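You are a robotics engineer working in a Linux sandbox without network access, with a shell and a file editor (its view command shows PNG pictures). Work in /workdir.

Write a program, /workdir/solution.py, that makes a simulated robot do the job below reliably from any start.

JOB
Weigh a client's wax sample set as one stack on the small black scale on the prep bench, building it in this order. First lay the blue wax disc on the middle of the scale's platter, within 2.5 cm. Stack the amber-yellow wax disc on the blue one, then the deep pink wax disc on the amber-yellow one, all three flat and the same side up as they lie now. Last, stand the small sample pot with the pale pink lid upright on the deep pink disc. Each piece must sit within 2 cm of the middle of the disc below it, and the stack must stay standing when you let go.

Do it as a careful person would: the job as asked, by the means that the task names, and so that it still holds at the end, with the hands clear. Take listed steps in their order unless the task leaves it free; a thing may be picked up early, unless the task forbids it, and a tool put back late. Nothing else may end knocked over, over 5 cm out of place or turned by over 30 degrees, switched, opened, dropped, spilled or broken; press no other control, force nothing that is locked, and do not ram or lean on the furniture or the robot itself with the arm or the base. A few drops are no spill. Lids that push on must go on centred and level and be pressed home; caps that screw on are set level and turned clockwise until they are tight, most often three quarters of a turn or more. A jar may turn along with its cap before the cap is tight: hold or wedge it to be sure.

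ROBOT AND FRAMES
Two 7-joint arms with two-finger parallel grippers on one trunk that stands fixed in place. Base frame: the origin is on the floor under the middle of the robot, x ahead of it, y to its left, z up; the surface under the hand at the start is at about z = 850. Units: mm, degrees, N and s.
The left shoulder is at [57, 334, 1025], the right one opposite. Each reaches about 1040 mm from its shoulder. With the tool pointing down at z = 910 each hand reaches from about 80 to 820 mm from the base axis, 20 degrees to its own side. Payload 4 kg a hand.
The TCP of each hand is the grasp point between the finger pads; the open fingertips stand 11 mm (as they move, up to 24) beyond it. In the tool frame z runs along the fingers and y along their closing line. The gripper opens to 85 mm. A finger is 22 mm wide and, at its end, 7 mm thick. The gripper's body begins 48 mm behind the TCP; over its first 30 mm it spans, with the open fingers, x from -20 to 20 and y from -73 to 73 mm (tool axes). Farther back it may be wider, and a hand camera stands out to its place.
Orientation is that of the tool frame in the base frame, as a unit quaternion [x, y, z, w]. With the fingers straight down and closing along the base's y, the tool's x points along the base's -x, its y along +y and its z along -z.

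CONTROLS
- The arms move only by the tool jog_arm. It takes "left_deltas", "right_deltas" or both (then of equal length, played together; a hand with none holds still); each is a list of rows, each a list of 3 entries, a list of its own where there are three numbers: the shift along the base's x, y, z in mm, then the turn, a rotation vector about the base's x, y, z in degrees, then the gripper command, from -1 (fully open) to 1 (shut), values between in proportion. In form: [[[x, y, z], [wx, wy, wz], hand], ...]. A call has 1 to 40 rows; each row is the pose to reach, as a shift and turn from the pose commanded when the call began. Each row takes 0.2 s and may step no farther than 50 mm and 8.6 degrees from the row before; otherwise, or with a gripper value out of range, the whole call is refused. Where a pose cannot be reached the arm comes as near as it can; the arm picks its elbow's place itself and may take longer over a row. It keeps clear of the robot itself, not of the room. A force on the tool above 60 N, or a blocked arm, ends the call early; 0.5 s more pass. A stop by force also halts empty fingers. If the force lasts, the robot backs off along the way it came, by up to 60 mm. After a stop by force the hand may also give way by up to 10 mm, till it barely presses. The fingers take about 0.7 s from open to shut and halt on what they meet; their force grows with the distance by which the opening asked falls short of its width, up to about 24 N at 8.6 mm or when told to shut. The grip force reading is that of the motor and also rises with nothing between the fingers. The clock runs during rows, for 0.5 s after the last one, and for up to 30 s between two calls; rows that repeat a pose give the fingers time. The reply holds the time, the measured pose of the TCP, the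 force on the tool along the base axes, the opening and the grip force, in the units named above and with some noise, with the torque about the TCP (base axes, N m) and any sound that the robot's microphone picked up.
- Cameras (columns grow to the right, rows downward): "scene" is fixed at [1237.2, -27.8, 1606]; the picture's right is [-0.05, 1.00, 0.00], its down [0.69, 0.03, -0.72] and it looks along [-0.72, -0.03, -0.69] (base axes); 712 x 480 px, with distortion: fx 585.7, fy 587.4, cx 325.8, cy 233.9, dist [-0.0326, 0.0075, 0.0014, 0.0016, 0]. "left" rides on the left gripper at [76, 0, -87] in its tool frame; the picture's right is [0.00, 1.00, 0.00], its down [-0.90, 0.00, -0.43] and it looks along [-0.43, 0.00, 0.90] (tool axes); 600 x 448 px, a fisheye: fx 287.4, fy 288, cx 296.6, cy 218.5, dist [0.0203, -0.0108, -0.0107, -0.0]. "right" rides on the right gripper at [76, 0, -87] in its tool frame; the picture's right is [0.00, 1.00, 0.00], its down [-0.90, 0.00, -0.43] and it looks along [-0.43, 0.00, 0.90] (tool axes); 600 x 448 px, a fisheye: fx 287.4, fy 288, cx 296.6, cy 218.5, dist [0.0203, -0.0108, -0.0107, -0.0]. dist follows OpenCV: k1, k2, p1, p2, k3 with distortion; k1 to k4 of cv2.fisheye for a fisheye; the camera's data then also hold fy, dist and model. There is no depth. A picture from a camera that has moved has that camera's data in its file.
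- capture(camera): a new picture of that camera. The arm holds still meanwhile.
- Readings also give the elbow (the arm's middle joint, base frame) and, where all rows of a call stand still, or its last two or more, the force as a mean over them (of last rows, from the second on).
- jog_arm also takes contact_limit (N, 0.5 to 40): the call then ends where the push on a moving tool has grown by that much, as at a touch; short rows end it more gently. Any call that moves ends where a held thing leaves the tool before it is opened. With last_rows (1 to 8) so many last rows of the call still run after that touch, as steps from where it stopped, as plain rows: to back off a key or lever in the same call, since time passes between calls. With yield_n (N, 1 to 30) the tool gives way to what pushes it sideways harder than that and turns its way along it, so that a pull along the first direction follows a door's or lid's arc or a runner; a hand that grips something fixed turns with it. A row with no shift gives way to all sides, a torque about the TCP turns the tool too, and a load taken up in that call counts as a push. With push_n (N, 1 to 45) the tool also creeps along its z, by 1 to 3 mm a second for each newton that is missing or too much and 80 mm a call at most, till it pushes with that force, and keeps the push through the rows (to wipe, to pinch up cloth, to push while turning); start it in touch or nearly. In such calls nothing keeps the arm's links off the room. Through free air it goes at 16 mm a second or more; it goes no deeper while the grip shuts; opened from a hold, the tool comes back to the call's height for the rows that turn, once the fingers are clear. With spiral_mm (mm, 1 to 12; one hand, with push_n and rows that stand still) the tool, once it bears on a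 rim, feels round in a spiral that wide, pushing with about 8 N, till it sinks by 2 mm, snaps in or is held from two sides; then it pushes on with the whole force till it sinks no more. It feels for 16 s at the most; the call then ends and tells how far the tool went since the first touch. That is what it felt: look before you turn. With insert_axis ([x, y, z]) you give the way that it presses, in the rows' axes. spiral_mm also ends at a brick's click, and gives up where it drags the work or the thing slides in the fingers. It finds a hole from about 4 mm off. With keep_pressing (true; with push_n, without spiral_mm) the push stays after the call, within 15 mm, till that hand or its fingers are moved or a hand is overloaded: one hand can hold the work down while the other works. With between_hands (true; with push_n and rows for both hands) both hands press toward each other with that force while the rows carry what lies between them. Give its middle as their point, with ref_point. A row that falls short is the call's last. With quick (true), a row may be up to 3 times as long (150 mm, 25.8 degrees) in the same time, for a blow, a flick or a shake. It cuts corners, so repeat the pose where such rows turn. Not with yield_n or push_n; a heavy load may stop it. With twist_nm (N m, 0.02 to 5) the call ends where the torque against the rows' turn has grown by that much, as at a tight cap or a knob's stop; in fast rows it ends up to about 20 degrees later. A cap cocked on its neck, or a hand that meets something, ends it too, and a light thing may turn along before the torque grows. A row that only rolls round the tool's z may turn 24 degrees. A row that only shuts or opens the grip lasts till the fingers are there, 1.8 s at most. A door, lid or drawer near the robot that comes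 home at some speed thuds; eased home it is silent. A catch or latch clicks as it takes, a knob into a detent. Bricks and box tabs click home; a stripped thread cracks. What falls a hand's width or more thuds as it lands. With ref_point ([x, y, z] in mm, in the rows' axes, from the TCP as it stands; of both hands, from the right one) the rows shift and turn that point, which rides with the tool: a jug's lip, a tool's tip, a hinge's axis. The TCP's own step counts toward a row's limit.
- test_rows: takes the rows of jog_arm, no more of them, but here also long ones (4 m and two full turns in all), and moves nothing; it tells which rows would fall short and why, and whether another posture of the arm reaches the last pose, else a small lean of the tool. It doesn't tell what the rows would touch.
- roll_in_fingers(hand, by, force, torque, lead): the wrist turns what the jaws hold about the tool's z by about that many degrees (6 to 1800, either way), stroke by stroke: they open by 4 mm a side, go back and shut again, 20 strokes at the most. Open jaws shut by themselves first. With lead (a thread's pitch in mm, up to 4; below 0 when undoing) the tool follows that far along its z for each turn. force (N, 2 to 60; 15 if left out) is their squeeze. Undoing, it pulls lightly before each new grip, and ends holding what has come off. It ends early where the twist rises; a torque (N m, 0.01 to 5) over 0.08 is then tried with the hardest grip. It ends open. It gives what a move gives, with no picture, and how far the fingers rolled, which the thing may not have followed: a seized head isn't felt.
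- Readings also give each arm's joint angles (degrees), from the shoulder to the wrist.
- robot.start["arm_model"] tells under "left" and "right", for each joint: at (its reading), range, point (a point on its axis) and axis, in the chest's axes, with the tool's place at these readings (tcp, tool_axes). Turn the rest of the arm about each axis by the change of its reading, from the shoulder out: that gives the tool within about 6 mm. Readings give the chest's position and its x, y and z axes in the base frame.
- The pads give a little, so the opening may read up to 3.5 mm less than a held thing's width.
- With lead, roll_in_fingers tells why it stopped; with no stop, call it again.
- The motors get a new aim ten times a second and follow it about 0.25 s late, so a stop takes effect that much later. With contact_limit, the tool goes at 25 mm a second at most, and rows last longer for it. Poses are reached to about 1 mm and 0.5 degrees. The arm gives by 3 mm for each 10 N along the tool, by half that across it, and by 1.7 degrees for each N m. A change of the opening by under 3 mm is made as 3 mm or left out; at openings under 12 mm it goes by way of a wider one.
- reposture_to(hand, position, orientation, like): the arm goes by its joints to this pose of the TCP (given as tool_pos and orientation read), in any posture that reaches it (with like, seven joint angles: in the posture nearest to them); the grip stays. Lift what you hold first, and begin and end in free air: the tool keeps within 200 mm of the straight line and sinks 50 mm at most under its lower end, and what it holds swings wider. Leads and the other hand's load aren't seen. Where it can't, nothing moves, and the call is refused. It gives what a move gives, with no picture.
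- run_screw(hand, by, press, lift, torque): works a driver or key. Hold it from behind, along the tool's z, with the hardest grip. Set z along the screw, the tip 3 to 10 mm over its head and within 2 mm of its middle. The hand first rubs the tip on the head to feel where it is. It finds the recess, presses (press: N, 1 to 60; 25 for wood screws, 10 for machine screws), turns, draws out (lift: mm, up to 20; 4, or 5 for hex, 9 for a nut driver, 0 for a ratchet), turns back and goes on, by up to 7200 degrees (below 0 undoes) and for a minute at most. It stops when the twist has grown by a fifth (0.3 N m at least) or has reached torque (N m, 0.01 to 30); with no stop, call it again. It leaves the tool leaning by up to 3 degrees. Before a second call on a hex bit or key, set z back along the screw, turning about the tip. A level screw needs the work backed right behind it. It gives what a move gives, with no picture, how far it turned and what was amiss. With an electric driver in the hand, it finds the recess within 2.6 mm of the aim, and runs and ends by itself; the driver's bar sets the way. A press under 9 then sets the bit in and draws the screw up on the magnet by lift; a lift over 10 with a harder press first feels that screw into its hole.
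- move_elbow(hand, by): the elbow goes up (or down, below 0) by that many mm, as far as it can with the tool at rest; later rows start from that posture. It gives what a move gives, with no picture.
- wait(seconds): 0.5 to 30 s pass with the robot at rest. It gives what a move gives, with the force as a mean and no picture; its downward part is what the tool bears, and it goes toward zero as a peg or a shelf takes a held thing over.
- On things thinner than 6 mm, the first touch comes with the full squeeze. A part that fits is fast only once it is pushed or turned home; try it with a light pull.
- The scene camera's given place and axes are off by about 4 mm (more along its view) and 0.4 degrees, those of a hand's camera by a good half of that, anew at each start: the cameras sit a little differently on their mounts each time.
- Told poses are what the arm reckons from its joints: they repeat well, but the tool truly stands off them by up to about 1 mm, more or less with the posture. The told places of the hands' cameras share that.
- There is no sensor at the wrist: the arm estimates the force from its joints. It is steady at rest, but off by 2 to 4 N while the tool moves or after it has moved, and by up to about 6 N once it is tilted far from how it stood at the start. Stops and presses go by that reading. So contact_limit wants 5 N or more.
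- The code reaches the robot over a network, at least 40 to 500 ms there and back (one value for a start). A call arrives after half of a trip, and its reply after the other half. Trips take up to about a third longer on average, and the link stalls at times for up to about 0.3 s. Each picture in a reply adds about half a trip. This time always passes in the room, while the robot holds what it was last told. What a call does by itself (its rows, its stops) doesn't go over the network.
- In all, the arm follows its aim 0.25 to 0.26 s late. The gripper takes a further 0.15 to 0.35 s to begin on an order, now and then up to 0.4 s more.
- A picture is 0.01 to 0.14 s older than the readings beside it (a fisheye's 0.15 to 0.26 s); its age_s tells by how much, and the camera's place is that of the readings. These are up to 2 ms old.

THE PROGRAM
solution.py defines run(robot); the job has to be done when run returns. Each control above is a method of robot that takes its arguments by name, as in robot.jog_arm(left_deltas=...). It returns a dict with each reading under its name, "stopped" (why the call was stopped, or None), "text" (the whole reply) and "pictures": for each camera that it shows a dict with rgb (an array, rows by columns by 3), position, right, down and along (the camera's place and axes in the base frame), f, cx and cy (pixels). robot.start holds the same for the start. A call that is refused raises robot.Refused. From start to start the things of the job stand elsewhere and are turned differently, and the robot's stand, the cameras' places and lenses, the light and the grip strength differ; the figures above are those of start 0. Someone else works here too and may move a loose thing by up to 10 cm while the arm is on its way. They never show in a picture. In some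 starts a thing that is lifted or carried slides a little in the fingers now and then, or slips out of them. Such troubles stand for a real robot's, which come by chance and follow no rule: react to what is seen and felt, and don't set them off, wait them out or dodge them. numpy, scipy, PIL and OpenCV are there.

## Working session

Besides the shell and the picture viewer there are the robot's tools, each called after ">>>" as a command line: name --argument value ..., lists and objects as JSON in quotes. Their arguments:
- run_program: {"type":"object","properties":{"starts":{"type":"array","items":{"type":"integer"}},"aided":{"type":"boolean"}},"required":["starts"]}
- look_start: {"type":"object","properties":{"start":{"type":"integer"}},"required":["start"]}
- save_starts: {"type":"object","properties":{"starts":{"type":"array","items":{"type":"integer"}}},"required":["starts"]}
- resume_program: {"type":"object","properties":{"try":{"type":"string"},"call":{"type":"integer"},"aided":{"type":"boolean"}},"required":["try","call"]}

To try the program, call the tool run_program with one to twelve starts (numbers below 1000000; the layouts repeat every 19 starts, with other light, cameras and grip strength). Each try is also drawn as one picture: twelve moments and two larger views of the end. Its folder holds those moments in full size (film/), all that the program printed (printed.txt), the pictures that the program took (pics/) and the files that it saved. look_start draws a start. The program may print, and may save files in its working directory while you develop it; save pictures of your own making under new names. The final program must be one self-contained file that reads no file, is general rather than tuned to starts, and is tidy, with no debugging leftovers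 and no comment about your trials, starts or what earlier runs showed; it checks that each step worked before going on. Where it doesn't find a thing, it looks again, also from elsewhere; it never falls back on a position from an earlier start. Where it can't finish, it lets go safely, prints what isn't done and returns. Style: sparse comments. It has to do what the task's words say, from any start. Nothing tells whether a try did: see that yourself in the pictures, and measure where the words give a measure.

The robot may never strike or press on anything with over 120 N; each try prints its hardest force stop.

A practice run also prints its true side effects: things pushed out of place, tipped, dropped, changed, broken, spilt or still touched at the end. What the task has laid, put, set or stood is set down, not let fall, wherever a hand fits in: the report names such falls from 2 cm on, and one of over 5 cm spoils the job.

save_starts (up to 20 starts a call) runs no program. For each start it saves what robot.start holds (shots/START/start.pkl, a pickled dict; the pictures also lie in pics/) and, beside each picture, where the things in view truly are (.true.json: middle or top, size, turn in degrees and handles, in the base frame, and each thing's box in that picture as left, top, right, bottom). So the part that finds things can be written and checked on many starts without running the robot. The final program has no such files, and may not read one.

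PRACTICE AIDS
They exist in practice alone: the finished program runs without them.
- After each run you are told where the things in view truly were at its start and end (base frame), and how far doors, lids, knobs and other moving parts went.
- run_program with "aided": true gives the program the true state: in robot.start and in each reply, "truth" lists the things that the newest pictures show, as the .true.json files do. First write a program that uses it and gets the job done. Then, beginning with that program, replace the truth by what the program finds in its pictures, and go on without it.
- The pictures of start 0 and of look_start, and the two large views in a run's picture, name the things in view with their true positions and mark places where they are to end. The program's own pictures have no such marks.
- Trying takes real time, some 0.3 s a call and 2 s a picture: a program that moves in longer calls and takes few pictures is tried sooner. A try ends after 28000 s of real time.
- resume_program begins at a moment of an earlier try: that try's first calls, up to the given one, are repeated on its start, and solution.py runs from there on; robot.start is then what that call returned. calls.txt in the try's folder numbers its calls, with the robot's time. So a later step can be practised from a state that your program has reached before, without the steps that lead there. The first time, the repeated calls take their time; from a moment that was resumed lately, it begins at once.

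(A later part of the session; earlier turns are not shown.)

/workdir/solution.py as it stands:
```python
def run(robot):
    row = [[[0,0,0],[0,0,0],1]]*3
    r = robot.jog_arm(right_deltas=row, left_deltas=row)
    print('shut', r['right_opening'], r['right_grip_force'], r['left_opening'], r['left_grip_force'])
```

```bash
cd /workdir/dev && cat mk.sh && cat part1.py
```

```text
#!/bin/bash
cd /workdir/dev
cat part1.py part2.py > sol.py
if [ "$1" = final ]; then cp sol.py ../solution.py; else cat sol.py wrap.py $2 > ../solution.py; fi
python3 -m py_compile ../solution.py && rm -rf ../__pycache__
"""Build the stack of three wax discs and the sample pot on the bench scale.

The right hand does the stacking. It leans forward to reach the scale, which
also lets its camera look straight down. The left hand brings pieces nearer
that the right cannot take.
"""
from collections import namedtuple
from contextlib import suppress

import cv2
import numpy as np
from scipy import ndimage
from scipy.spatial.transform import Rotation

BENCH = 850.0
PLATTER = BENCH + 32.5
PANEL = BENCH + 23.0
AREA = (np.array([330.0, -480.0]), np.array([1030.0, 680.0]))
CELL = 2.0
UP = np.array([0.0, 0.0, 1.0])

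# rim: height of the outline seen from above; tint: log(R/G), log(B/G) less the bench's.
Piece = namedtuple("Piece", "name radius height rim tint spread")
PIECES = (
    Piece("blue disc", 20.5, 16.0, 4.0, (-0.57, 0.42), 0.24),
    Piece("amber disc", 20.5, 16.0, 4.0, (0.28, -0.93), 0.40),
    Piece("deep pink disc", 20.5, 16.0, 4.0, (0.57, 0.21), 0.22),
    Piece("sample pot", 15.5, 19.0, 17.0, (0.18, 0.08), 0.11),
)


class Setback(Exception):
    """A step went wrong and can be tried again."""


class Stuck(Exception):
    """The job cannot go on."""


def heading(yaw):
    a = np.radians(yaw)
    return np.stack([np.cos(a), np.sin(a)], axis=-1)


def turned(points, yaw):
    return points @ np.array([heading(yaw), heading(yaw + 90)])


def lattice(lo, hi, step):
    axes = [np.arange(a, b + 1e-6, d) for a, b, d in zip(lo, hi, np.broadcast_to(step, 2))]
    return np.dstack(np.meshgrid(*axes, indexing="ij"))


GRID = lattice(*AREA, CELL)


def span(a, b):
    return np.linalg.norm(np.asarray(a)[..., :2] - np.asarray(b)[..., :2], axis=-1)


def blur(image, sigma):
    return cv2.GaussianBlur(image.astype(np.float32), (0, 0), sigma)


def round_mask(radius):
    reach = int(radius)
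    return np.uint8(span(lattice((-reach, -reach), (reach, reach), 1), (0, 0)) <= radius)


def swell(image, distance):
    return cv2.dilate(np.float32(image), round_mask(distance / CELL))


def drop_specks(mask, area):
    labels, _ = ndimage.label(mask)
    return mask & (np.bincount(labels.ravel()) >= area)[labels]


def lookup(image, points):
    index = np.rint((points[..., :2] - AREA[0]) / CELL).astype(int)
    index = np.clip(index, 0, np.array(image.shape[:2]) - 1)
    return image[index[..., 0], index[..., 1]]


# ---------------------------------------------------------------- seeing


def log_colour(rgb):
    level = np.log(rgb + 8.0)
    red, green, blue = np.moveaxis(level, -1, 0)
    return np.stack([red - green, blue - green, level.mean(axis=-1)], axis=-1)


def likeness(colour, tint, spread):
    return np.exp(-((colour[..., :2] - tint) ** 2).sum(axis=-1) / spread**2)


def roughness(colour):
    light = blur(colour[..., 2], 0.5)
    return blur(np.abs(light - blur(light, 1.5)), 1.5)


class View:
    """A picture, read on level planes with colours taken relative to the bench."""

    def __init__(self, picture):
        self.picture = picture
        self.eye = np.asarray(picture["position"], float)
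        self.rgb = np.asarray(picture["rgb"], np.float32)
        rgb, seen = self.pixels(GRID, BENCH)
        seen &= (rgb.max(axis=-1) < 253) & (span(GRID, self.eye) < 1.3 * (self.eye[2] - BENCH))
        if seen.sum() < 500:
            raise Stuck("a camera does not show the bench")
        colour = log_colour(rgb)
        bare = seen & (colour[..., 2] >= np.percentile(colour[seen, 2], 55))
        for reach in (0.3, 0.15, 0.08):
            self.bench = np.median(colour[bare], axis=0)
            off = span(colour, self.bench)
            bare &= off <= max(reach, off[bare].min())
        self.grain = max(np.percentile(roughness(colour)[bare], 60), 0.015)

    def project(self, points):
        pic = self.picture
        x, y, z = ((points - self.eye) @ pic[axis] for axis in ("right", "down", "along"))
        k = list(pic.get("dist", ())) + [0.0] * 5
        if pic.get("model") == "fisheye":
            r = np.hypot(x, y) + 1e-9
            a = np.arctan2(r, z)
            gain = a * (1 + k[0] * a**2 + k[1] * a**4 + k[2] * a**6 + k[3] * a**8) / r
            u, v, seen = x * gain, y * gain, a < 1.03
        else:
            x, y = x / np.maximum(z, 1), y / np.maximum(z, 1)
            q = np.minimum(x * x + y * y, 2.0)
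            gain = 1 + k[0] * q + k[1] * q**2 + k[4] * q**3
            u = x * gain + 2 * k[2] * x * y + k[3] * (q + 2 * x * x)
            v = y * gain + 2 * k[3] * x * y + k[2] * (q + 2 * y * y)
            seen = (z > 1) & (q < 2.0)
        u, v = pic["cx"] + pic["f"] * u, pic["cy"] + pic.get("fy", pic["f"]) * v
        rows, columns = self.rgb.shape[:2]
        return u, v, seen & (u >= 0) & (u <= columns - 1) & (v >= 0) & (v <= rows - 1)

    def pixels(self, grid, z, image=None):
        u, v, seen = self.project(np.dstack([grid, np.full(grid.shape[:2], z)]))
        values = cv2.remap(self.rgb if image is None else image, np.float32(u), np.float32(v),
                           cv2.INTER_LINEAR, borderMode=cv2.BORDER_REPLICATE)
        return values, seen

    def colours(self, grid, z):
        rgb, seen = self.pixels(grid, z)
        return (log_colour(rgb) - self.bench) * seen[..., None], seen

    def shifted(self, xy, z, to_z):
        """Where the line of sight through a point on one plane meets another."""
        return self.eye[:2] + (xy - self.eye[:2]) * (self.eye[2] - to_z) / (self.eye[2] - z)

    def dropped(self, point, to_z):
        return np.r_[self.shifted(point[:2], point[2], to_z), to_z]


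def find_blobs(view, piece, lo, hi, foot=BENCH):
    """Round patches of the piece's colour and size, as (score, xy), best first."""
    grid = lattice(lo, hi, CELL)
    colour, _ = view.colours(grid, foot + 0.5 * (piece.rim + piece.height))
    lit = np.clip((colour[..., 2] + 1.5) / 0.4, 0, 1)
    match = blur(likeness(blur(colour, 0.7), piece.tint, piece.spread) * lit, 1.2)
    # Reflections can tint the bench like a pale piece, but they leave it speckled.
    plain = 1.0
    if span(piece.tint, (0, 0)) < 0.3:
        plain = 1 / (1 + (roughness(colour) / (0.6 * view.grain)) ** 4)

    def ring(image, size):
        offsets = np.rint(heading(np.arange(0, 360, 30)) * size * piece.radius / CELL)
        return np.sort([ndimage.shift(image, o, order=0) for o in offsets], axis=0)

    inside = ring(match, 0.6)[:8].mean(axis=0) * plain
    score = blur(inside - ring(match * plain, 1.55)[-4:].mean(axis=0), 1.0)
    peaks = (score == ndimage.maximum_filter(score, 15)) & (score > 0.15)
    return sorted(zip(score[peaks], grid[peaks]), key=lambda blob: -blob[0])


def fit_circle(points, tolerance):
    """Circle through most of the points: centre, radius and the share that lies on it."""
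    n = len(points)
    terms, squares = np.c_[2 * points, np.ones(n)], (points**2).sum(axis=1)

    def through(chosen):
        x, y, c = np.linalg.lstsq(terms[chosen], squares[chosen], rcond=None)[0]
        radius = np.sqrt(max(c + x * x + y * y, 0))
        return np.array([x, y]), radius, np.abs(span(points, (x, y)) - radius) < tolerance

    trios = [(i + np.arange(3) * gap) % n for i in range(n) for gap in (n // 3, n // 5)]
    centre, radius, on = max(map(through, trios), key=lambda fit: fit[2].sum())
    for _ in range(2):
        if on.sum() >= 3:
            centre, radius, on = through(on)
    return centre, radius, on.mean()


def fit_piece(view, piece, xy, foot):
    """Middle of the piece's underside, from its outline in a close view; None if not there."""
    z, radius = foot + piece.rim, piece.radius
    rays = heading(np.arange(0, 360, 7.5))
    for _ in range(3):
        radii = np.arange(0.2 * radius, 1.5 * radius, 0.25)
        grid = xy + rays[:, None] * radii[None, :, None]
        rgb, _ = view.pixels(grid, z)
        colour, _ = view.colours(grid, z)
        # Glare clips the red first, and then the true tint is redder than it reads.
        clipped = (rgb[..., 0] > 245) & (rgb[..., 1] < 240)
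        colour[clipped, 0] = np.maximum(colour[clipped, 0], piece.tint[0])
        own = np.median(colour[:, radii < 0.7 * radius].reshape(-1, 3), axis=0)
        if likeness(own, piece.tint, piece.spread) < 0.2 or own[2] < -1.4:
            return None
        fading = -ndimage.gaussian_filter1d(likeness(colour, own[:2], piece.spread), 3, 1, 1)
        rough = radii[np.argmax(fading * (radii > 0.6 * radius), axis=1)]
        change = np.linalg.norm(ndimage.gaussian_filter1d(rgb, 2, 1, 1), axis=-1)
        edge = radii[np.argmax(change * (np.abs(radii - rough[:, None]) < 1.3), axis=1)]
        shift, radius, share = fit_circle(rays * edge[:, None], 0.7)
        xy = xy + shift
        if not 0.7 < radius / piece.radius < 1.5:
            return None
    if share < 0.45:
        return None
    depth = view.eye[2] - z
    radius += 0.45 * depth / view.picture["f"]  # blur eats into the outline
    rim_z = view.eye[2] - depth * piece.radius / radius
    return view.dropped(np.r_[xy, z], rim_z) - piece.rim * UP


def see_piece(view, piece, near, within):
    """The piece as a hand camera sees it within a distance of an expected place."""
    reach = within + 2 * piece.radius
    blobs = find_blobs(view, piece, near[:2] - reach, near[:2] + reach, near[2])
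    for xy in [xy for _, xy in blobs[:3]] + [near[:2]]:
        place = fit_piece(view, piece, xy, near[2])
        if place is not None and span(place, near) < within and place[2] > BENCH - 15:
            return place
    return None


def find_clutter(view):
    """Masks of the things on the bench, of its bare top, and of what is blue."""
    colour = log_colour(view.rgb) - view.bench
    soft = blur(colour, 1.8)
    lit = soft[..., 2] > -0.6
    coloured = span(soft, (0, 0)) > np.where(lit, 0.26, 0.42)
    # The bench is speckled, so what is smooth lies on it.
    contrast = cv2.morphologyEx(blur(colour[..., 2], 0.8), cv2.MORPH_GRADIENT, round_mask(2.5))
    pale = lit & ~coloured
    usual = blur(np.minimum(contrast, 0.35) * pale, 25) / (blur(pale, 25) + 1e-3)
    smooth = pale & (contrast < 0.33 * usual) & (soft[..., 1] < 2 * soft[..., 0] + 0.19)
    blue = likeness(soft, PIECES[0].tint, 0.3) > 0.4
    masks, seen = view.pixels(GRID, BENCH + 4, np.float32(np.dstack([lit, coloured, smooth, blue])))
    lit, coloured, smooth, blue = np.moveaxis(masks > 0.5, -1, 0) & seen
    things = drop_specks(coloured, 20) | (swell(drop_specks(smooth, 10), 4) > 0)
    return things, ~drop_specks(things | ~lit, 60), blue


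def wide_parts(mask, radius):
    return swell(ndimage.distance_transform_edt(mask) * CELL > radius, radius + 2) > 0


class Scale(namedtuple("Scale", "middle yaw")):
    """Its own axes start at the platter's middle; the first points away from the display."""

    DIGITS = np.array([-85.0, 18.0])
    BUTTON = np.array([-86.0, -46.0])

    def own(self, points):
        return turned(np.asarray(points)[..., :2] - self.middle, -self.yaw)

    def off_platter(self, points):
        return np.abs(self.own(points)).max(axis=-1) - 64

    def off_body(self, points):
        return (np.abs(self.own(points) + (17, 0)) - (87, 70)).max(axis=-1)


def scale_face():
    """Points on and round the front panel, with their log brightness against the bench."""
    points = lattice((-114, -78), (-69, 78), 3.0).reshape(-1, 2)
    from_digits = np.abs(points - Scale.DIGITS)
    light = np.where((points[:, 0] > -102) & (np.abs(points[:, 1]) < 67), -1.15, -0.15)
    light[(from_digits < (10, 34)).all(axis=1)] = -2.2
    light[span(points, Scale.BUTTON) < 9.5] = 0.0
    keep = ~(from_digits < (10, 22)).all(axis=1)
    return points[keep], light[keep]


def find_scale(view):
    """Match the scale's panel and plain platter round each patch of glowing cyan digits."""
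    colour, _ = view.colours(GRID, PANEL)
    light = blur(colour[..., 2], 0.6)
    cyan = np.clip(-colour[..., 0] - 0.25 - 2 * np.clip(colour[..., 1] - 0.2, 0, 9), 0, 0.5)
    glow = blur(cyan * np.clip(light - ndimage.minimum_filter(light, 9) - 0.5, 0, 1), 4)
    grain = roughness(view.colours(GRID, PLATTER)[0])
    plain = np.clip(1 - grain / 0.03, 0, 1)
    face, shades = scale_face()
    shades = (shades - shades.mean()) / shades.std()
    platter = lattice((-48, -48), (48, 48), 12.0).reshape(-1, 2)

    def best(digits, yaws, reach, step):
        fits = []
        for yaw in yaws:
            middles = digits - turned(Scale.DIGITS, yaw)
            middles = lattice(middles - reach, middles + reach, step).reshape(-1, 1, 2)
            got = lookup(light, middles + turned(face, yaw))
            score = (got * shades).mean(axis=1) / (got.std(axis=1) + 0.05)
            score += 0.4 * lookup(plain, middles + turned(platter, yaw)).mean(axis=1)
            fits.append((score.max(), Scale(middles[score.argmax(), 0], yaw)))
        return max(fits, key=lambda fit: fit[0])

    peaks = (glow == ndimage.maximum_filter(glow, 25)) & (glow > 0.02)
    seeds = GRID[peaks][np.argsort(-glow[peaks])[:5]]
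    if not len(seeds):
        return None
    _, scale = max((best(seed, range(-180, 180, 6), 12, 4) for seed in seeds), key=lambda fit: fit[0])
    digits = scale.middle + turned(Scale.DIGITS, scale.yaw)
    score, scale = best(digits, scale.yaw + np.arange(-6, 6.1, 0.75), 5, 1)
    return scale if score > 0.75 else None
```

```bash
cd /workdir/dev && cat part2.py
```

```text
# ---------------------------------------------------------------- moving

REST = {"left": np.array([330.0, 560.0, 1150.0]), "right": np.array([330.0, -400.0, 1120.0])}
OPEN = 85.0
JAW_PLAY = 14.0
WRIST_TO_TCP = 309.5
LEANS = (30, 38, 46, 54)
EASY_JOINTS = [0, 0, 0, 90, 0, 90, 0]

Grip = namedtuple("Grip", "arm yaw lean cost")


def attitude(yaw, lean):
    """Fingers down and leaning toward the yaw, with the camera on their upper side."""
    return Rotation.from_euler("ZYZ", [yaw, 180 - lean, 180], degrees=True)


def fingertip(opening):
    return np.interp(opening, (0, 30, 40, 55, 85), (24, 23.3, 22.2, 20, 11))


def grip_offset(piece, yaw, lean):
    """From a piece's underside to the TCP. The discs taper upward, so the grip is at the foot."""
    lowest = attitude(yaw, lean).apply([-11, 0, fingertip(2 * piece.radius)])
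    return np.r_[0.15 * (lean - 45) * heading(yaw), 1.8] - lowest


def gripper_points(piece):
    """Points on the gripper, in tool axes, as it stands round a piece."""
    tip, inner = fingertip(2 * piece.radius), piece.radius + JAW_PLAY / 2
    # Each slice: z, half thickness, and the y that it spans.
    slices = [(tip, 11, inner, inner + 7), (5, 11, inner, inner + 9), (-15, 11, inner, inner + 14),
              (-30, 14, inner, inner + 24), (-48, 20, 0, inner + 35), (-70, 20, 0, inner + 35),
              (-90, 38, 0, 40), (-140, 45, 0, 45)]
    return np.array([(x, side * y, z) for z, half, near, far in slices for side in (-1, 1)
                     for x in (-half, 0, half) for y in np.linspace(near, far, 4)])


class Arm:
    def __init__(self, robot, side):
        self.robot, self.side, self.reading = robot, side, robot.start
        self.model = robot.start["arm_model"][side]
        self.shoulder = np.add(robot.start["chest position"], self.model["point"][1])
        self.jaws = OPEN
        self.yaw, self.lean = 0.0, 0.0
        self.height_bias = 0.0

    @property
    def at(self):
        return np.array(self.reading[self.side + "_tool_pos"], float)

    @property
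    def turn(self):
        return Rotation.from_quat(self.reading[self.side + "_orientation"])

    @property
    def opening(self):
        return self.reading[self.side + "_opening"]

    @property
    def holding(self):
        return self.opening > self.jaws + 5

    @property
    def winding(self):
        """How far the shoulder's two turning joints are from their middles."""
        return np.abs(self.reading[self.side + "_joint angles"])[[0, 2]].max()

    def bearing(self, points):
        way = points[..., :2] - self.shoulder[:2]
        return np.degrees(np.arctan2(way[..., 1], way[..., 0]))

    def reaches(self, at, yaw, lean):
        back, up = WRIST_TO_TCP * heading(90 - lean)
        stretch = np.hypot(span(at[..., :2] - back * heading(yaw), self.shoulder),
                           at[..., 2] + up - self.shoulder[2])
        return (stretch > 300) & (stretch < 715)

    def view(self):
        return View(self.robot.capture(camera=self.side)["pictures"][self.side])

    def jog(self, shifts_and_turns, **options):
        rows = [[shift, turn, 1 - 2 * self.jaws / OPEN] for shift, turn in shifts_and_turns]
        self.reading = self.robot.jog_arm(**{self.side + "_deltas": rows}, **options)
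        return not self.reading["stopped"]

    def set_jaws(self, opening):
        self.jaws = opening
        self.jog([([0, 0, 0], [0, 0, 0])] * 2)

    def follow(self, poses, step=38, **options):
        """Go through (position, yaw, lean) poses; False if stopped or fallen short."""
        track = [(self.at, self.turn)]
        for goal, self.yaw, self.lean in poses:
            at, turn = track[-1]
            swing = (attitude(self.yaw, self.lean) * turn.inv()).as_rotvec()
            count = int(max(np.linalg.norm(goal - at) / step, np.linalg.norm(swing) / 0.12)) + 1
            for share in np.arange(1, count + 1) / count:
                track.append((at + share * (goal - at), Rotation.from_rotvec(share * swing) * turn))
        for first in range(1, len(track), 40):
            part, undo = track[first:first + 40], self.turn.inv()
            rows = [((at - self.at).tolist(), (turn * undo).as_rotvec(degrees=True).tolist())
                    for at, turn in part]
            if not self.jog(rows, **options) or not self.is_at(*part[-1]):
                return False
        return True

    def is_at(self, at, turn):
        return np.linalg.norm(self.at - at) < 6 and (turn * self.turn.inv()).magnitude() < 0.06

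    def move(self, at, **options):
        return self.follow([(at, self.yaw, self.lean)], **options)

    def travel(self, at, yaw, lean):
        """Go through free air, changing the arm's posture if the one it has falls short."""
        if self.is_at(at, attitude(yaw, lean)) and abs(self.opening - self.jaws) < 5:
            return
        if self.follow([(at, yaw, lean)]):
            return
        if self.reading["stopped"]:
            raise Setback(f"the {self.side} hand was stopped on its way")
        self.reposture(at)

    def reposture(self, at):
        self.reading = self.robot.reposture_to(
            hand=self.side, position=at.tolist(), like=EASY_JOINTS,
            orientation=attitude(self.yaw, self.lean).as_quat().tolist())

    def unfold(self):
        """Bring the camera to the far side of the hand, turning the way the wrist allows."""
        way = np.sign(self.model["at"][6] * self.model["axis"][6][2])
        rest = REST[self.side]
        self.follow([((self.at + rest) / 2, 90 * way, 0), (rest, 0, 0)])

    def rest(self):
        self.travel(REST[self.side], 0, 0)
        if self.winding > 70:
            with suppress(self.robot.Refused):
                self.reposture(REST[self.side])

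    def withdraw(self):
        """Straight up out of whatever is round the fingers, then up and back."""
        clear = self.at + 40 * UP
        above = clear + np.r_[-60 * heading(self.yaw), 65]
        self.follow([(clear, self.yaw, self.lean), (above, self.yaw, self.lean)], step=22)


# ---------------------------------------------------------------- planning

CARRY_HEIGHT = 28.0
CARRY_MARGIN = 16.0
HAND_RADIUS = 38.0


def clutter_heights(things):
    tall = swell(wide_parts(things, 28), 12) > 0
    return BENCH + np.where(tall, 55.0, 20.0 * things)


def find_detour(start, goal, price, allowed):
    """The corner that makes the cheapest way of two straight legs."""
    corners = GRID[::10, ::10][allowed[::10, ::10]]
    corners = np.vstack([(start + goal) / 2, corners])
    shares = np.linspace(0, 1, 40)[:, None, None]
    cost = sum(span(corners, end) * lookup(price, end + shares * (corners - end)).mean(axis=0)
               for end in (start, goal))
    return corners[cost.argmin()]


def low_track(corners, heights):
    """Places for a piece's underside along the corners, just high enough to clear all."""
    marks = np.r_[0, np.cumsum(span(corners[1:], corners[:-1]))]
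    along = np.linspace(0, marks[-1], int(marks[-1] / 20) + 2)
    xy = np.stack([np.interp(along, marks, column) for column in corners.T], axis=1)
    needed = np.maximum(lookup(swell(heights, HAND_RADIUS), xy) + CARRY_MARGIN, BENCH + CARRY_HEIGHT)
    return np.c_[xy, (needed - np.abs(along[:, None] - along)).max(axis=1)]


# ---------------------------------------------------------------- the job

SEATED_WITHIN = 9.0
MAX_STEPS = 36


class Job:
    def __init__(self, robot):
        self.robot = robot
        self.left, self.right = self.arms = Arm(robot, "left"), Arm(robot, "right")
        self.scale = None
        self.stack = []
        self.lead = None
        self.failed_grips = []
        # The arm that is down at the bench, and its piece's underside from the TCP, by its yaw.
        self.arm = self.held = None

    @property
    def piece(self):
        return PIECES[len(self.stack)]

    @property
    def goal(self):
        if not self.stack:
            return np.r_[self.scale.middle, PLATTER]
        return self.stack[-1] + PIECES[len(self.stack) - 1].height * UP

    def build(self):
        for arm in self.arms:
            arm.unfold()
        self.locate_scale()
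        for _ in range(MAX_STEPS):
            try:
                self.step()
            except (Setback, self.robot.Refused) as trouble:
                print(f"Trying the {self.piece.name} again: {trouble}.")
                self.let_go()
            if len(self.stack) == len(PIECES):
                return
        raise Stuck("too many attempts failed")

    def step(self):
        """Look at the piece; count it if it sits on the stack, else bring it on its way."""
        place, view = self.locate_piece()
        self.lead = place
        off = span(place, self.goal)
        if off < SEATED_WITHIN:
            print(f"The {self.piece.name} is in place, {off:.0f} mm off the middle.")
            self.stack.append(place)
            self.lead, self.failed_grips = None, []
            return
        self.chart(view, place)
        self.pick(place, self.choose_grip(place))
        if self.arm is self.left:
            self.put_aside()
        else:
            self.put_on_stack()

    # ---- what is where

    def survey(self):
        for arm in self.arms:
            arm.rest()
        self.scene = View(self.robot.capture(camera="scene")["pictures"]["scene"])
        self.things, self.bare, blue = find_clutter(self.scene)
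        self.cloth = ndimage.binary_fill_holes(blue & (swell(wide_parts(blue, 60), 26) > 0))

    def overviews(self):
        """The scene camera's view, then views from the hands over each part of the bench."""
        self.survey()
        yield self.scene
        for spot in lattice((560, -260), (780, 460), (220, 240)).reshape(-1, 2):
            view = self.look(np.r_[spot, BENCH + 110])
            if view:
                yield view

    def look(self, place):
        grip = min(self.grips(place), key=lambda grip: grip.cost, default=None)
        if grip is None:
            return None
        self.hover(place, grip)
        return grip.arm.view()

    def locate_scale(self):
        for overview in self.overviews():
            lead = find_scale(overview)
            view = lead and self.look(np.r_[lead.middle, PLATTER])
            self.scale = view and find_scale(view)
            if self.scale:
                return
        raise Stuck("the scale is not to be seen")

    def follow_scale(self, view):
        scale = find_scale(view)
        if scale and span(scale.middle, self.scale.middle) > 8:
            self.stack = [np.r_[scale.middle + turned(self.scale.own(place), scale.yaw), place[2]]
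                          for place in self.stack]
            self.scale = scale

    def leads(self):
        if self.lead is not None:
            yield from self.lead[:2] + [(0, 0), (40, 0), (0, 40)]
        for overview in self.overviews():
            yield from [xy for _, xy in find_blobs(overview, self.piece, *AREA) if xy[0] < 970][:3]

    def locate_piece(self):
        """The piece's underside, and the view from right above it that shows it."""
        for lead in self.leads():
            found = None
            for _ in range(3):
                near = np.r_[lead[:2], lookup(self.supports(), lead)]
                view = self.look(near)
                if view and self.scale.off_platter(near) < 0:
                    self.follow_scale(view)
                lead = view and see_piece(view, self.piece, near, 140)
                if lead is None:
                    break
                found = view.dropped(lead, lookup(self.supports(), lead)), view
                if span(lead, near) < 25:
                    break
            if found:
                return found
        raise Stuck(f"the {self.piece.name} is not to be seen")

    def supports(self):
        """Height of what a piece would rest on, over the whole bench."""
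        level = BENCH + 4.0 * self.cloth
        level[self.scale.off_body(GRID) < 0] = PANEL
        level[self.scale.off_platter(GRID) < 0] = PLATTER
        for piece, place in zip(PIECES, self.stack):
            level[span(GRID, place) < piece.radius + 1] = place[2] + piece.height
        return level

    def chart(self, view, place):
        """Heights of all but the piece: near it from the hand's view, else from the scene's."""

        def off_scale(seen_by, margin):
            raised = seen_by.shifted(GRID, BENCH, PLATTER)
            return np.minimum(self.scale.off_body(GRID), self.scale.off_body(raised)) > margin

        things, _, blue = find_clutter(view)
        away = span(GRID, place)
        at_rim = view.shifted(GRID, BENCH, place[2] + self.piece.rim)
        others = span(at_rim, place) > self.piece.radius + 5
        cloth = blue & others & (swell(self.cloth, 30) > 0)
        near = clutter_heights(things & others & ~cloth & off_scale(view, 6) & (away < 200))
        far = clutter_heights(self.things & ~self.cloth & off_scale(self.scene, 25))
        supports = np.where((away < 70) & self.cloth, BENCH + 4.0 * cloth, self.supports())
        self.heights = np.maximum.reduce([near, np.where(away > 70, far, BENCH + 4.0 * cloth), supports])
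        self.heights[span(self.scale.own(GRID), Scale.BUTTON) < 14] = PLATTER

    # ---- taking a piece

    def grips(self, place):
        for arm in self.arms:
            for lean in LEANS:
                for swing in range(-75, 76, 15):
                    yaw = arm.bearing(place) + swing
                    if arm.reaches(place + grip_offset(self.piece, yaw, lean), yaw, lean):
                        cost = 0.02 * abs(swing) + 0.12 * (lean - 30) + 2.5 * (arm is self.left)
                        yield Grip(arm, yaw, lean, cost)

    def choose_grip(self, place):
        margins = [swell(self.heights, margin) for margin in (0, 2, 4, 6, 8)]
        points = gripper_points(self.piece)

        def cost(grip):
            at = place + grip_offset(self.piece, grip.yaw, grip.lean)
            hand = at + attitude(grip.yaw, grip.lean).apply(points)
            hits = np.array([hand[:, 2] < lookup(heights, hand) for heights in margins])
            failures = sum(span(where, place) < 15 and abs(yaw - grip.yaw) < 20
                           for where, yaw in self.failed_grips)
            return grip.cost + 2 * hits.any(axis=1).sum() + 40 * hits.mean() + 6 * failures

        grip = min(self.grips(place), key=cost, default=None)
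        if grip is None:
            raise Stuck(f"the {self.piece.name} is out of reach")
        return grip

    def hover(self, place, grip):
        for arm in self.arms:
            arm.jaws = OPEN
            if arm is not grip.arm or arm.winding > 130:
                arm.rest()
        at = place + grip_offset(self.piece, grip.yaw, grip.lean)
        grip.arm.travel(at + np.r_[-60 * heading(grip.yaw), 105], grip.yaw, grip.lean)

    def pick(self, place, grip):
        piece, arm = self.piece, grip.arm
        offset = grip_offset(piece, grip.yaw, grip.lean)
        self.failed_grips.append((place, grip.yaw))
        self.hover(place, grip)
        self.arm, arm.jaws = arm, 2 * piece.radius + JAW_PLAY
        if not arm.move(place + offset + 32 * UP, step=25):
            raise Setback("the hand could not get over it")
        view = arm.view()
        seen = see_piece(view, piece, place, 9)
        if seen is None:
            raise Setback("it has moved")
        place = view.dropped(seen, place[2])
        if not arm.move(place + offset, step=5, contact_limit=8):
            if arm.at[2] > (place + offset)[2] + 4:
                raise Setback("something is under the fingers")
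            arm.move(arm.at + 3 * UP)
        seen = see_piece(arm.view(), piece, place, 7)
        if seen is None:
            raise Setback("it is not between the fingers")
        arm.height_bias = seen[2] - place[2]
        arm.set_jaws(2 * piece.radius - 15)
        if not -6 < arm.opening - 2 * piece.radius < 4:
            raise Setback("the fingers did not close on it")
        self.note_hold(place)
        self.failed_grips.pop()

    # ---- carrying it

    def note_hold(self, place):
        way = place - self.arm.at
        self.held = np.r_[turned(way[:2], -self.arm.yaw), way[2]]

    def tcp_for(self, place, yaw):
        return place - np.r_[turned(self.held[:2], yaw), self.held[2]]

    def held_place(self):
        return self.arm.at + np.r_[turned(self.held[:2], self.arm.yaw), self.held[2]]

    def confirm(self, arrived=True):
        self.lead = self.held_place()
        if not self.arm.holding:
            raise Setback("it slipped out of the fingers")
        if not arrived:
            raise Setback("the hand could not go on with it")

    def carry(self, goal, direct=False):
        """Take the piece over a goal, low and round other things, so that a slip does no harm."""
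        arm, start = self.arm, self.held_place()[:2]
        corners = [start, goal[:2]]
        if not direct:
            price = 1 + 3 * swell(~self.bare | (self.heights > BENCH), 22)
            price += 30 * swell(self.heights > BENCH + 40, HAND_RADIUS + 10)
            reach = max(span(np.array(corners), arm.shoulder))
            allowed = (price == 1) & (span(GRID, arm.shoulder) < reach)
            corners.insert(1, find_detour(*corners, price, allowed))
        track = low_track(np.array(corners), self.heights)
        swing = (arm.yaw - arm.bearing(start)) * np.linspace(1, 0, len(track))
        poses = [(self.tcp_for(place, yaw), yaw, arm.lean)
                 for place, yaw in zip(track, arm.bearing(track) + swing)]
        self.confirm(arm.follow(poses, step=24))

    def check_hold(self):
        """Measure how the piece sits in the fingers; returns the view and how far it has slid."""
        view, expected = self.arm.view(), self.held_place()
        seen = see_piece(view, self.piece, expected, 12)
        if seen is None:
            return view, 0.0
        slid = np.clip(expected[2] - seen[2] + self.arm.height_bias, -2, 14)
        self.note_hold(view.dropped(seen, expected[2] - slid))
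        return view, slid

    def put_on_stack(self):
        """Come in over the platter's side, and climb only once the platter is underneath."""
        arm, goal = self.arm, self.goal
        side = np.sign(self.scale.own(GRID[self.bare].mean(axis=0))[1])
        entry, outside = goal[:2] + turned(np.array([[-44, 50 * side], [-44, 130 * side]]), self.scale.yaw)
        if self.scale.off_platter(self.held_place()) > 0:
            self.carry(outside)
            if self.check_hold()[1] > 5:
                print(f"The {self.piece.name} has slid in the fingers; taking a new grip.")
                self.put_aside()
                return
        self.carry(entry, direct=True)
        view, _ = self.check_hold()
        if self.stack and not self.shows_stack(view):
            print("The stack is not as it was left.")
            self.carry(outside, direct=True)
            self.put_aside()
            self.lead = self.stack.pop()
            return
        over = self.tcp_for(goal + 12 * UP, arm.yaw)
        climb = np.r_[arm.at[:2], max(arm.at[2], over[2])]
        self.confirm(arm.follow([(at, arm.yaw, arm.lean) for at in (climb, over)], step=16))
        self.set_down(goal[2])

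    def shows_stack(self, view):
        top, place = PIECES[len(self.stack) - 1], self.stack[-1]
        blobs = find_blobs(view, top, place[:2] - 50, place[:2] + 50, place[2])
        return any(span(xy, place) < 10 for _, xy in blobs)

    def put_aside(self):
        """Set the piece on a free part of the bench where the right hand takes it easily."""
        room = ndimage.distance_transform_edt(self.bare & (self.heights <= BENCH)) * CELL
        holds = np.dstack([GRID, np.full(room.shape, BENCH + 60)])
        handy = self.arm.reaches(holds, self.arm.bearing(GRID), self.arm.lean)
        handy &= span(GRID, self.right.shoulder) < 790
        score = np.minimum(room, 60) - 0.1 * span(GRID, self.held_place())
        self.carry(GRID[handy][score[handy].argmax()])
        self.set_down(BENCH)

    def set_down(self, level):
        """Feel down until the piece rests, let go and draw the hand away."""
        arm = self.arm
        lowest = self.tcp_for(np.r_[self.held_place()[:2], BENCH - 8], arm.yaw)
        for _ in range(2):
            arm.move(lowest, step=1, contact_limit=5)
            self.confirm()
            # The force reading is rough, so a touch that comes early is tried once more.
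            if self.held_place()[2] < level + 2.5:
                break
        arm.move(arm.at + 1.5 * UP)
        self.release()

    def release(self):
        arm, self.arm, self.held = self.arm, None, None
        arm.set_jaws(2 * self.piece.radius + JAW_PLAY)
        arm.withdraw()

    def let_go(self):
        if self.held is not None and self.arm.holding:
            with suppress(Setback):
                self.set_down(lookup(self.supports(), self.held_place()))
        if self.arm:
            self.release()


def run(robot):
    job = Job(robot)
    try:
        job.build()
    except (Stuck, Setback, robot.Refused) as trouble:
        print(f"Stopping: {trouble}.")
    try:
        job.let_go()
        for arm in job.arms:
            arm.rest()
    except (Setback, robot.Refused) as trouble:
        print(f"The hands are not back at rest: {trouble}.")
    missing = [piece.name for piece in PIECES[len(job.stack):]]
    print("Not stacked: " + ", ".join(missing) + "." if missing else "The stack is complete.")
```

```bash
cd /workdir/dev && cat wrap.py && ls /workdir/runs
```

```text
import pickle as _pickle
_run = run
class _Tap:
    def __init__(s, robot):
        s.r, s.start, s.Refused, s.log = robot, robot.start, robot.Refused, []
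        s.out = open('trace.txt', 'w')
    def __getattr__(s, name):
        def call(**k):
            import traceback
            where = '>'.join(f.name for f in traceback.extract_stack()[:-1] if f.name not in ('run', 'build', 'step', 'jog', 'follow', 'move', '<module>', 'view', '_run_module_as_main', '_run_code'))[-60:]
            try:
                r = getattr(s.r, name)(**k)
            except s.Refused as e:
                print('REFUSED', where, name, e, file=s.out, flush=True); raise
            side = k.get('hand') or k.get('camera') or ('left' if 'left_deltas' in k else 'right')
            if name == 'capture':
                s.log.append(dict(tag=where, cam=side, pic=r['pictures'][side], truth=r.get('truth', []), time=r.get('time_s'), tcp=np.array(r.get(side+'_tool_pos', (0, 0, 0))), rot=r.get(side+'_orientation'), opening=r.get(side+'_opening')))
                print('   PIC', len(s.log)-1, side, where, *[f"{t['name'][:4]}{t['centre']}t{t['tilt']}" for t in r.get('truth', []) if 'tablet' in t['name'] or 'sample pot' in t['name']], file=s.out, flush=True)
            else:
                print(r['time_s'], side[0], where, name if name != 'jog_arm' else len(k[side+'_deltas']), r[side+'_tool_pos'], r[side+'_opening'], r[side+'_ft_force'], [round(a) for a in r[side+'_joint angles']], (r['stopped'] or '')[:90], [l[:150] for l in r['text'].split('\n') if 'sound' in l or 'short' in l] or '', file=s.out, flush=True)
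            return r
        return call
def run(robot):
    tap = _Tap(robot)
    try: _run(tap)
    finally: _pickle.dump(tap.log, open('log.pkl', 'wb'))
002_start0
003_start5
006_start1
006_start12
006_start2
007_start0
008_start12
008_start16
008_start18
008_start2
008_start9
009_start9
010_start0
010_start16
010_start18
010_start2
010_start9
```

```bash
cd /workdir/runs && ls 008_start9 009_start9; cat 009_start9/printed.txt; for d in 008_start9 008_start16 008_start18; do echo == $d; cat $d/printed.txt; grep -n "set_jaws" $d/trace.txt | grep pick; done
```

```text
008_start9:
calls.txt
film
film.png
log.pkl
pics
printed.txt
solution.py
trace.txt

009_start9:
calls.txt
film
film.png
pics
printed.txt
solution.py
42 127.3 41.9 0.0 [1.6, 0.2, -1.8] []
41 130.8 40.9 0.0 [1.4, 0.3, -1.7] []
40 133.7 40.3 0.8 [1.3, 0.5, -1.8] []
39 137.0 39.9 2.3 [1.4, 0.2, -1.9] []
38 140.2 39.9 5.8 [1.6, 0.1, -2.0] []
37 143.3 39.9 6.5 [1.6, 0.2, -2.1] []
36 146.5 39.9 14.8 [1.6, 0.2, -2.0] []
34 149.7 39.6 22.1 [1.6, 0.2, -2.0] []
32 153.9 38.9 22.5 [1.7, 0.1, -1.9] []
29 158.1 37.0 33.0 [1.8, 0.1, -2.1] []
26 161.3 36.3 33.7 [1.8, 0.0, -2.1] []
time_s: 161.3
left_tool_pos: [329.7, 559.7, 1149.9]
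left_orientation: [1.0, 0.0, -0.002, -0.002]
left_ft_force: [-0.5, 0.4, 0.3]
left_mean force: [-0.54, 0.42, 0.3]
left_moment: [-0.08, -0.04, -0.04]
left_opening: 85.1
left_grip_force: 0.2
left_joint angles: [-31.3, 5.3, 10.3, 81.9, -0.7, 92.9, 41.6]
left_elbow: [90.9, 356.1, 1443.9]
right_tool_pos: [563.4, 168.3, 876.3]
right_orientation: [0.892, 0.369, 0.241, -0.099]
right_ft_force: [1.8, 0.0, -2.1]
right_mean force: [1.78, -0.04, -2.1]
right_moment: [0.31, 0.15, 0.21]
right_opening: 36.3
right_grip_force: 33.7
right_joint angles: [32.0, 47.1, -23.0, 79.9, 35.3, 28.5, -26.0]
right_elbow: [322.9, -172.1, 1313.0]
right joints allow a turn about the tool's z of: [220.0, -220.0]
chest position: [-0.1, -0.1, 1024.8]
chest axes: [[1.0, 0.0, 0.0], [0.0, 1.0, 0.0], [0.0, 0.0, 1.0]]
== 008_start9
Trying the blue disc again: it has moved.
The blue disc is in place, 1 mm off the middle.
The amber disc is in place, 0 mm off the middle.
The deep pink disc is in place, 3 mm off the middle.
The sample pot is in place, 1 mm off the middle.
The stack is complete.
23:48.1 r pick>set_jaws 2 [794.3, -148.1, 876.4] 39.9 [1.6, -0.2, -2.1] [13, 50, -2, 68, 3, 32, -2]  
44:85.4 r pick>set_jaws 2 [528.9, 64.6, 877.5] 39.3 [1.6, -0.6, -2.0] [33, 35, -10, 101, 22, 16, -19]  
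65:125.9 r pick>set_jaws 2 [563.5, 168.4, 876.9] 36.3 [1.9, 0.4, -0.9] [32, 47, -23, 80, 35, 28, -26]  
85:165.4 r pick>set_jaws 2 [665.6, -133.9, 877.9] 30.4 [1.9, -1.3, -3.0] [7, 38, -17, 96, 34, 19, -29]  
== 008_start16
Trying the blue disc again: it slipped out of the fingers.
Trying the blue disc again: it slipped out of the fingers.
Trying the blue disc again: it slipped out of the fingers.
The blue disc is in place, 2 mm off the middle.
Trying the amber disc again: it slipped out of the fingers.
Trying the amber disc again: it slipped out of the fingers.
The amber disc is in place, 3 mm off the middle.
The deep pink disc is in place, 4 mm off the middle.
The sample pot is in place, 2 mm off the middle.
The stack is complete.
14:36.6 r pick>set_jaws 2 [519.5, 137.9, 876.2] 39.7 [1.0, 1.3, 0.0] [37, 40, -13, 92, 22, 20, -18]  
26:55.2 r pick>set_jaws 2 [557.7, 115.8, 876.8] 39.7 [1.3, 0.1, 1.0] [36, 41, -10, 89, 17, 21, -13]  
38:74.0 r pick>set_jaws 2 [558.0, 114.1, 876.7] 39.7 [0.4, 1.0, 0.9] [37, 40, -7, 90, 12, 20, -10]  
50:92.0 r pick>set_jaws 2 [581.9, 87.1, 876.7] 39.7 [-0.2, 1.0, 0.8] [35, 40, -5, 90, 9, 20, -6]  
70:133.5 r pick>set_jaws 2 [654.8, 222.9, 875.7] 40.3 [1.1, 1.2, 0.2] [38, 60, -14, 49, 18, 43, -8]  
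82:152.2 r pick>set_jaws 2 [658.0, 223.0, 876.5] 40.0 [-0.9, -0.1, 1.7] [38, 60, -13, 49, 15, 42, -7]  
94:171.4 r pick>set_jaws 2 [643.5, 142.4, 876.9] 39.2 [2.0, 0.8, 1.7] [34, 50, -9, 69, 12, 31, -8]  
114:214.2 r pick>set_jaws 2 [603.9, 402.1, 875.2] 36.5 [0.6, 1.3, 0.1] [47, 69, -21, 39, 32, 28, -15]  
135:262.7 r pick>set_jaws 2 [845.5, -35.7, 876.6] 30.7 [2.1, -0.2, 1.0] [25, 65, -11, 42, 44, 49, -59]  
== 008_start18
The blue disc is in place, 2 mm off the middle.
The amber disc is in place, 1 mm off the middle.
The deep pink disc is in place, 2 mm off the middle.
The sample pot is in place, 1 mm off the middle.
The stack is complete.
15:36.0 r pick>set_jaws 2 [514.2, 199.2, 876.2] 39.6 [-0.7, -0.1, 3.6] [40, 45, -16, 83, 26, 25, -19]  
36:73.6 r pick>set_jaws 2 [697.5, 6.8, 877.3] 39.2 [-1.1, 0.1, 1.4] [18, 48, -19, 77, 28, 29, -20]  
57:113.5 r pick>set_jaws 2 [507.8, 450.0, 874.7] 37.3 [0.9, 0.4, 2.8] [49, 69, -34, 44, 53, 29, -26]  
79:157.4 r pick>set_jaws 2 [683.9, 229.4, 877.8] 30.4 [-0.9, -1.0, 1.3] [38, 64, -12, 39, 14, 48, -5]  
```

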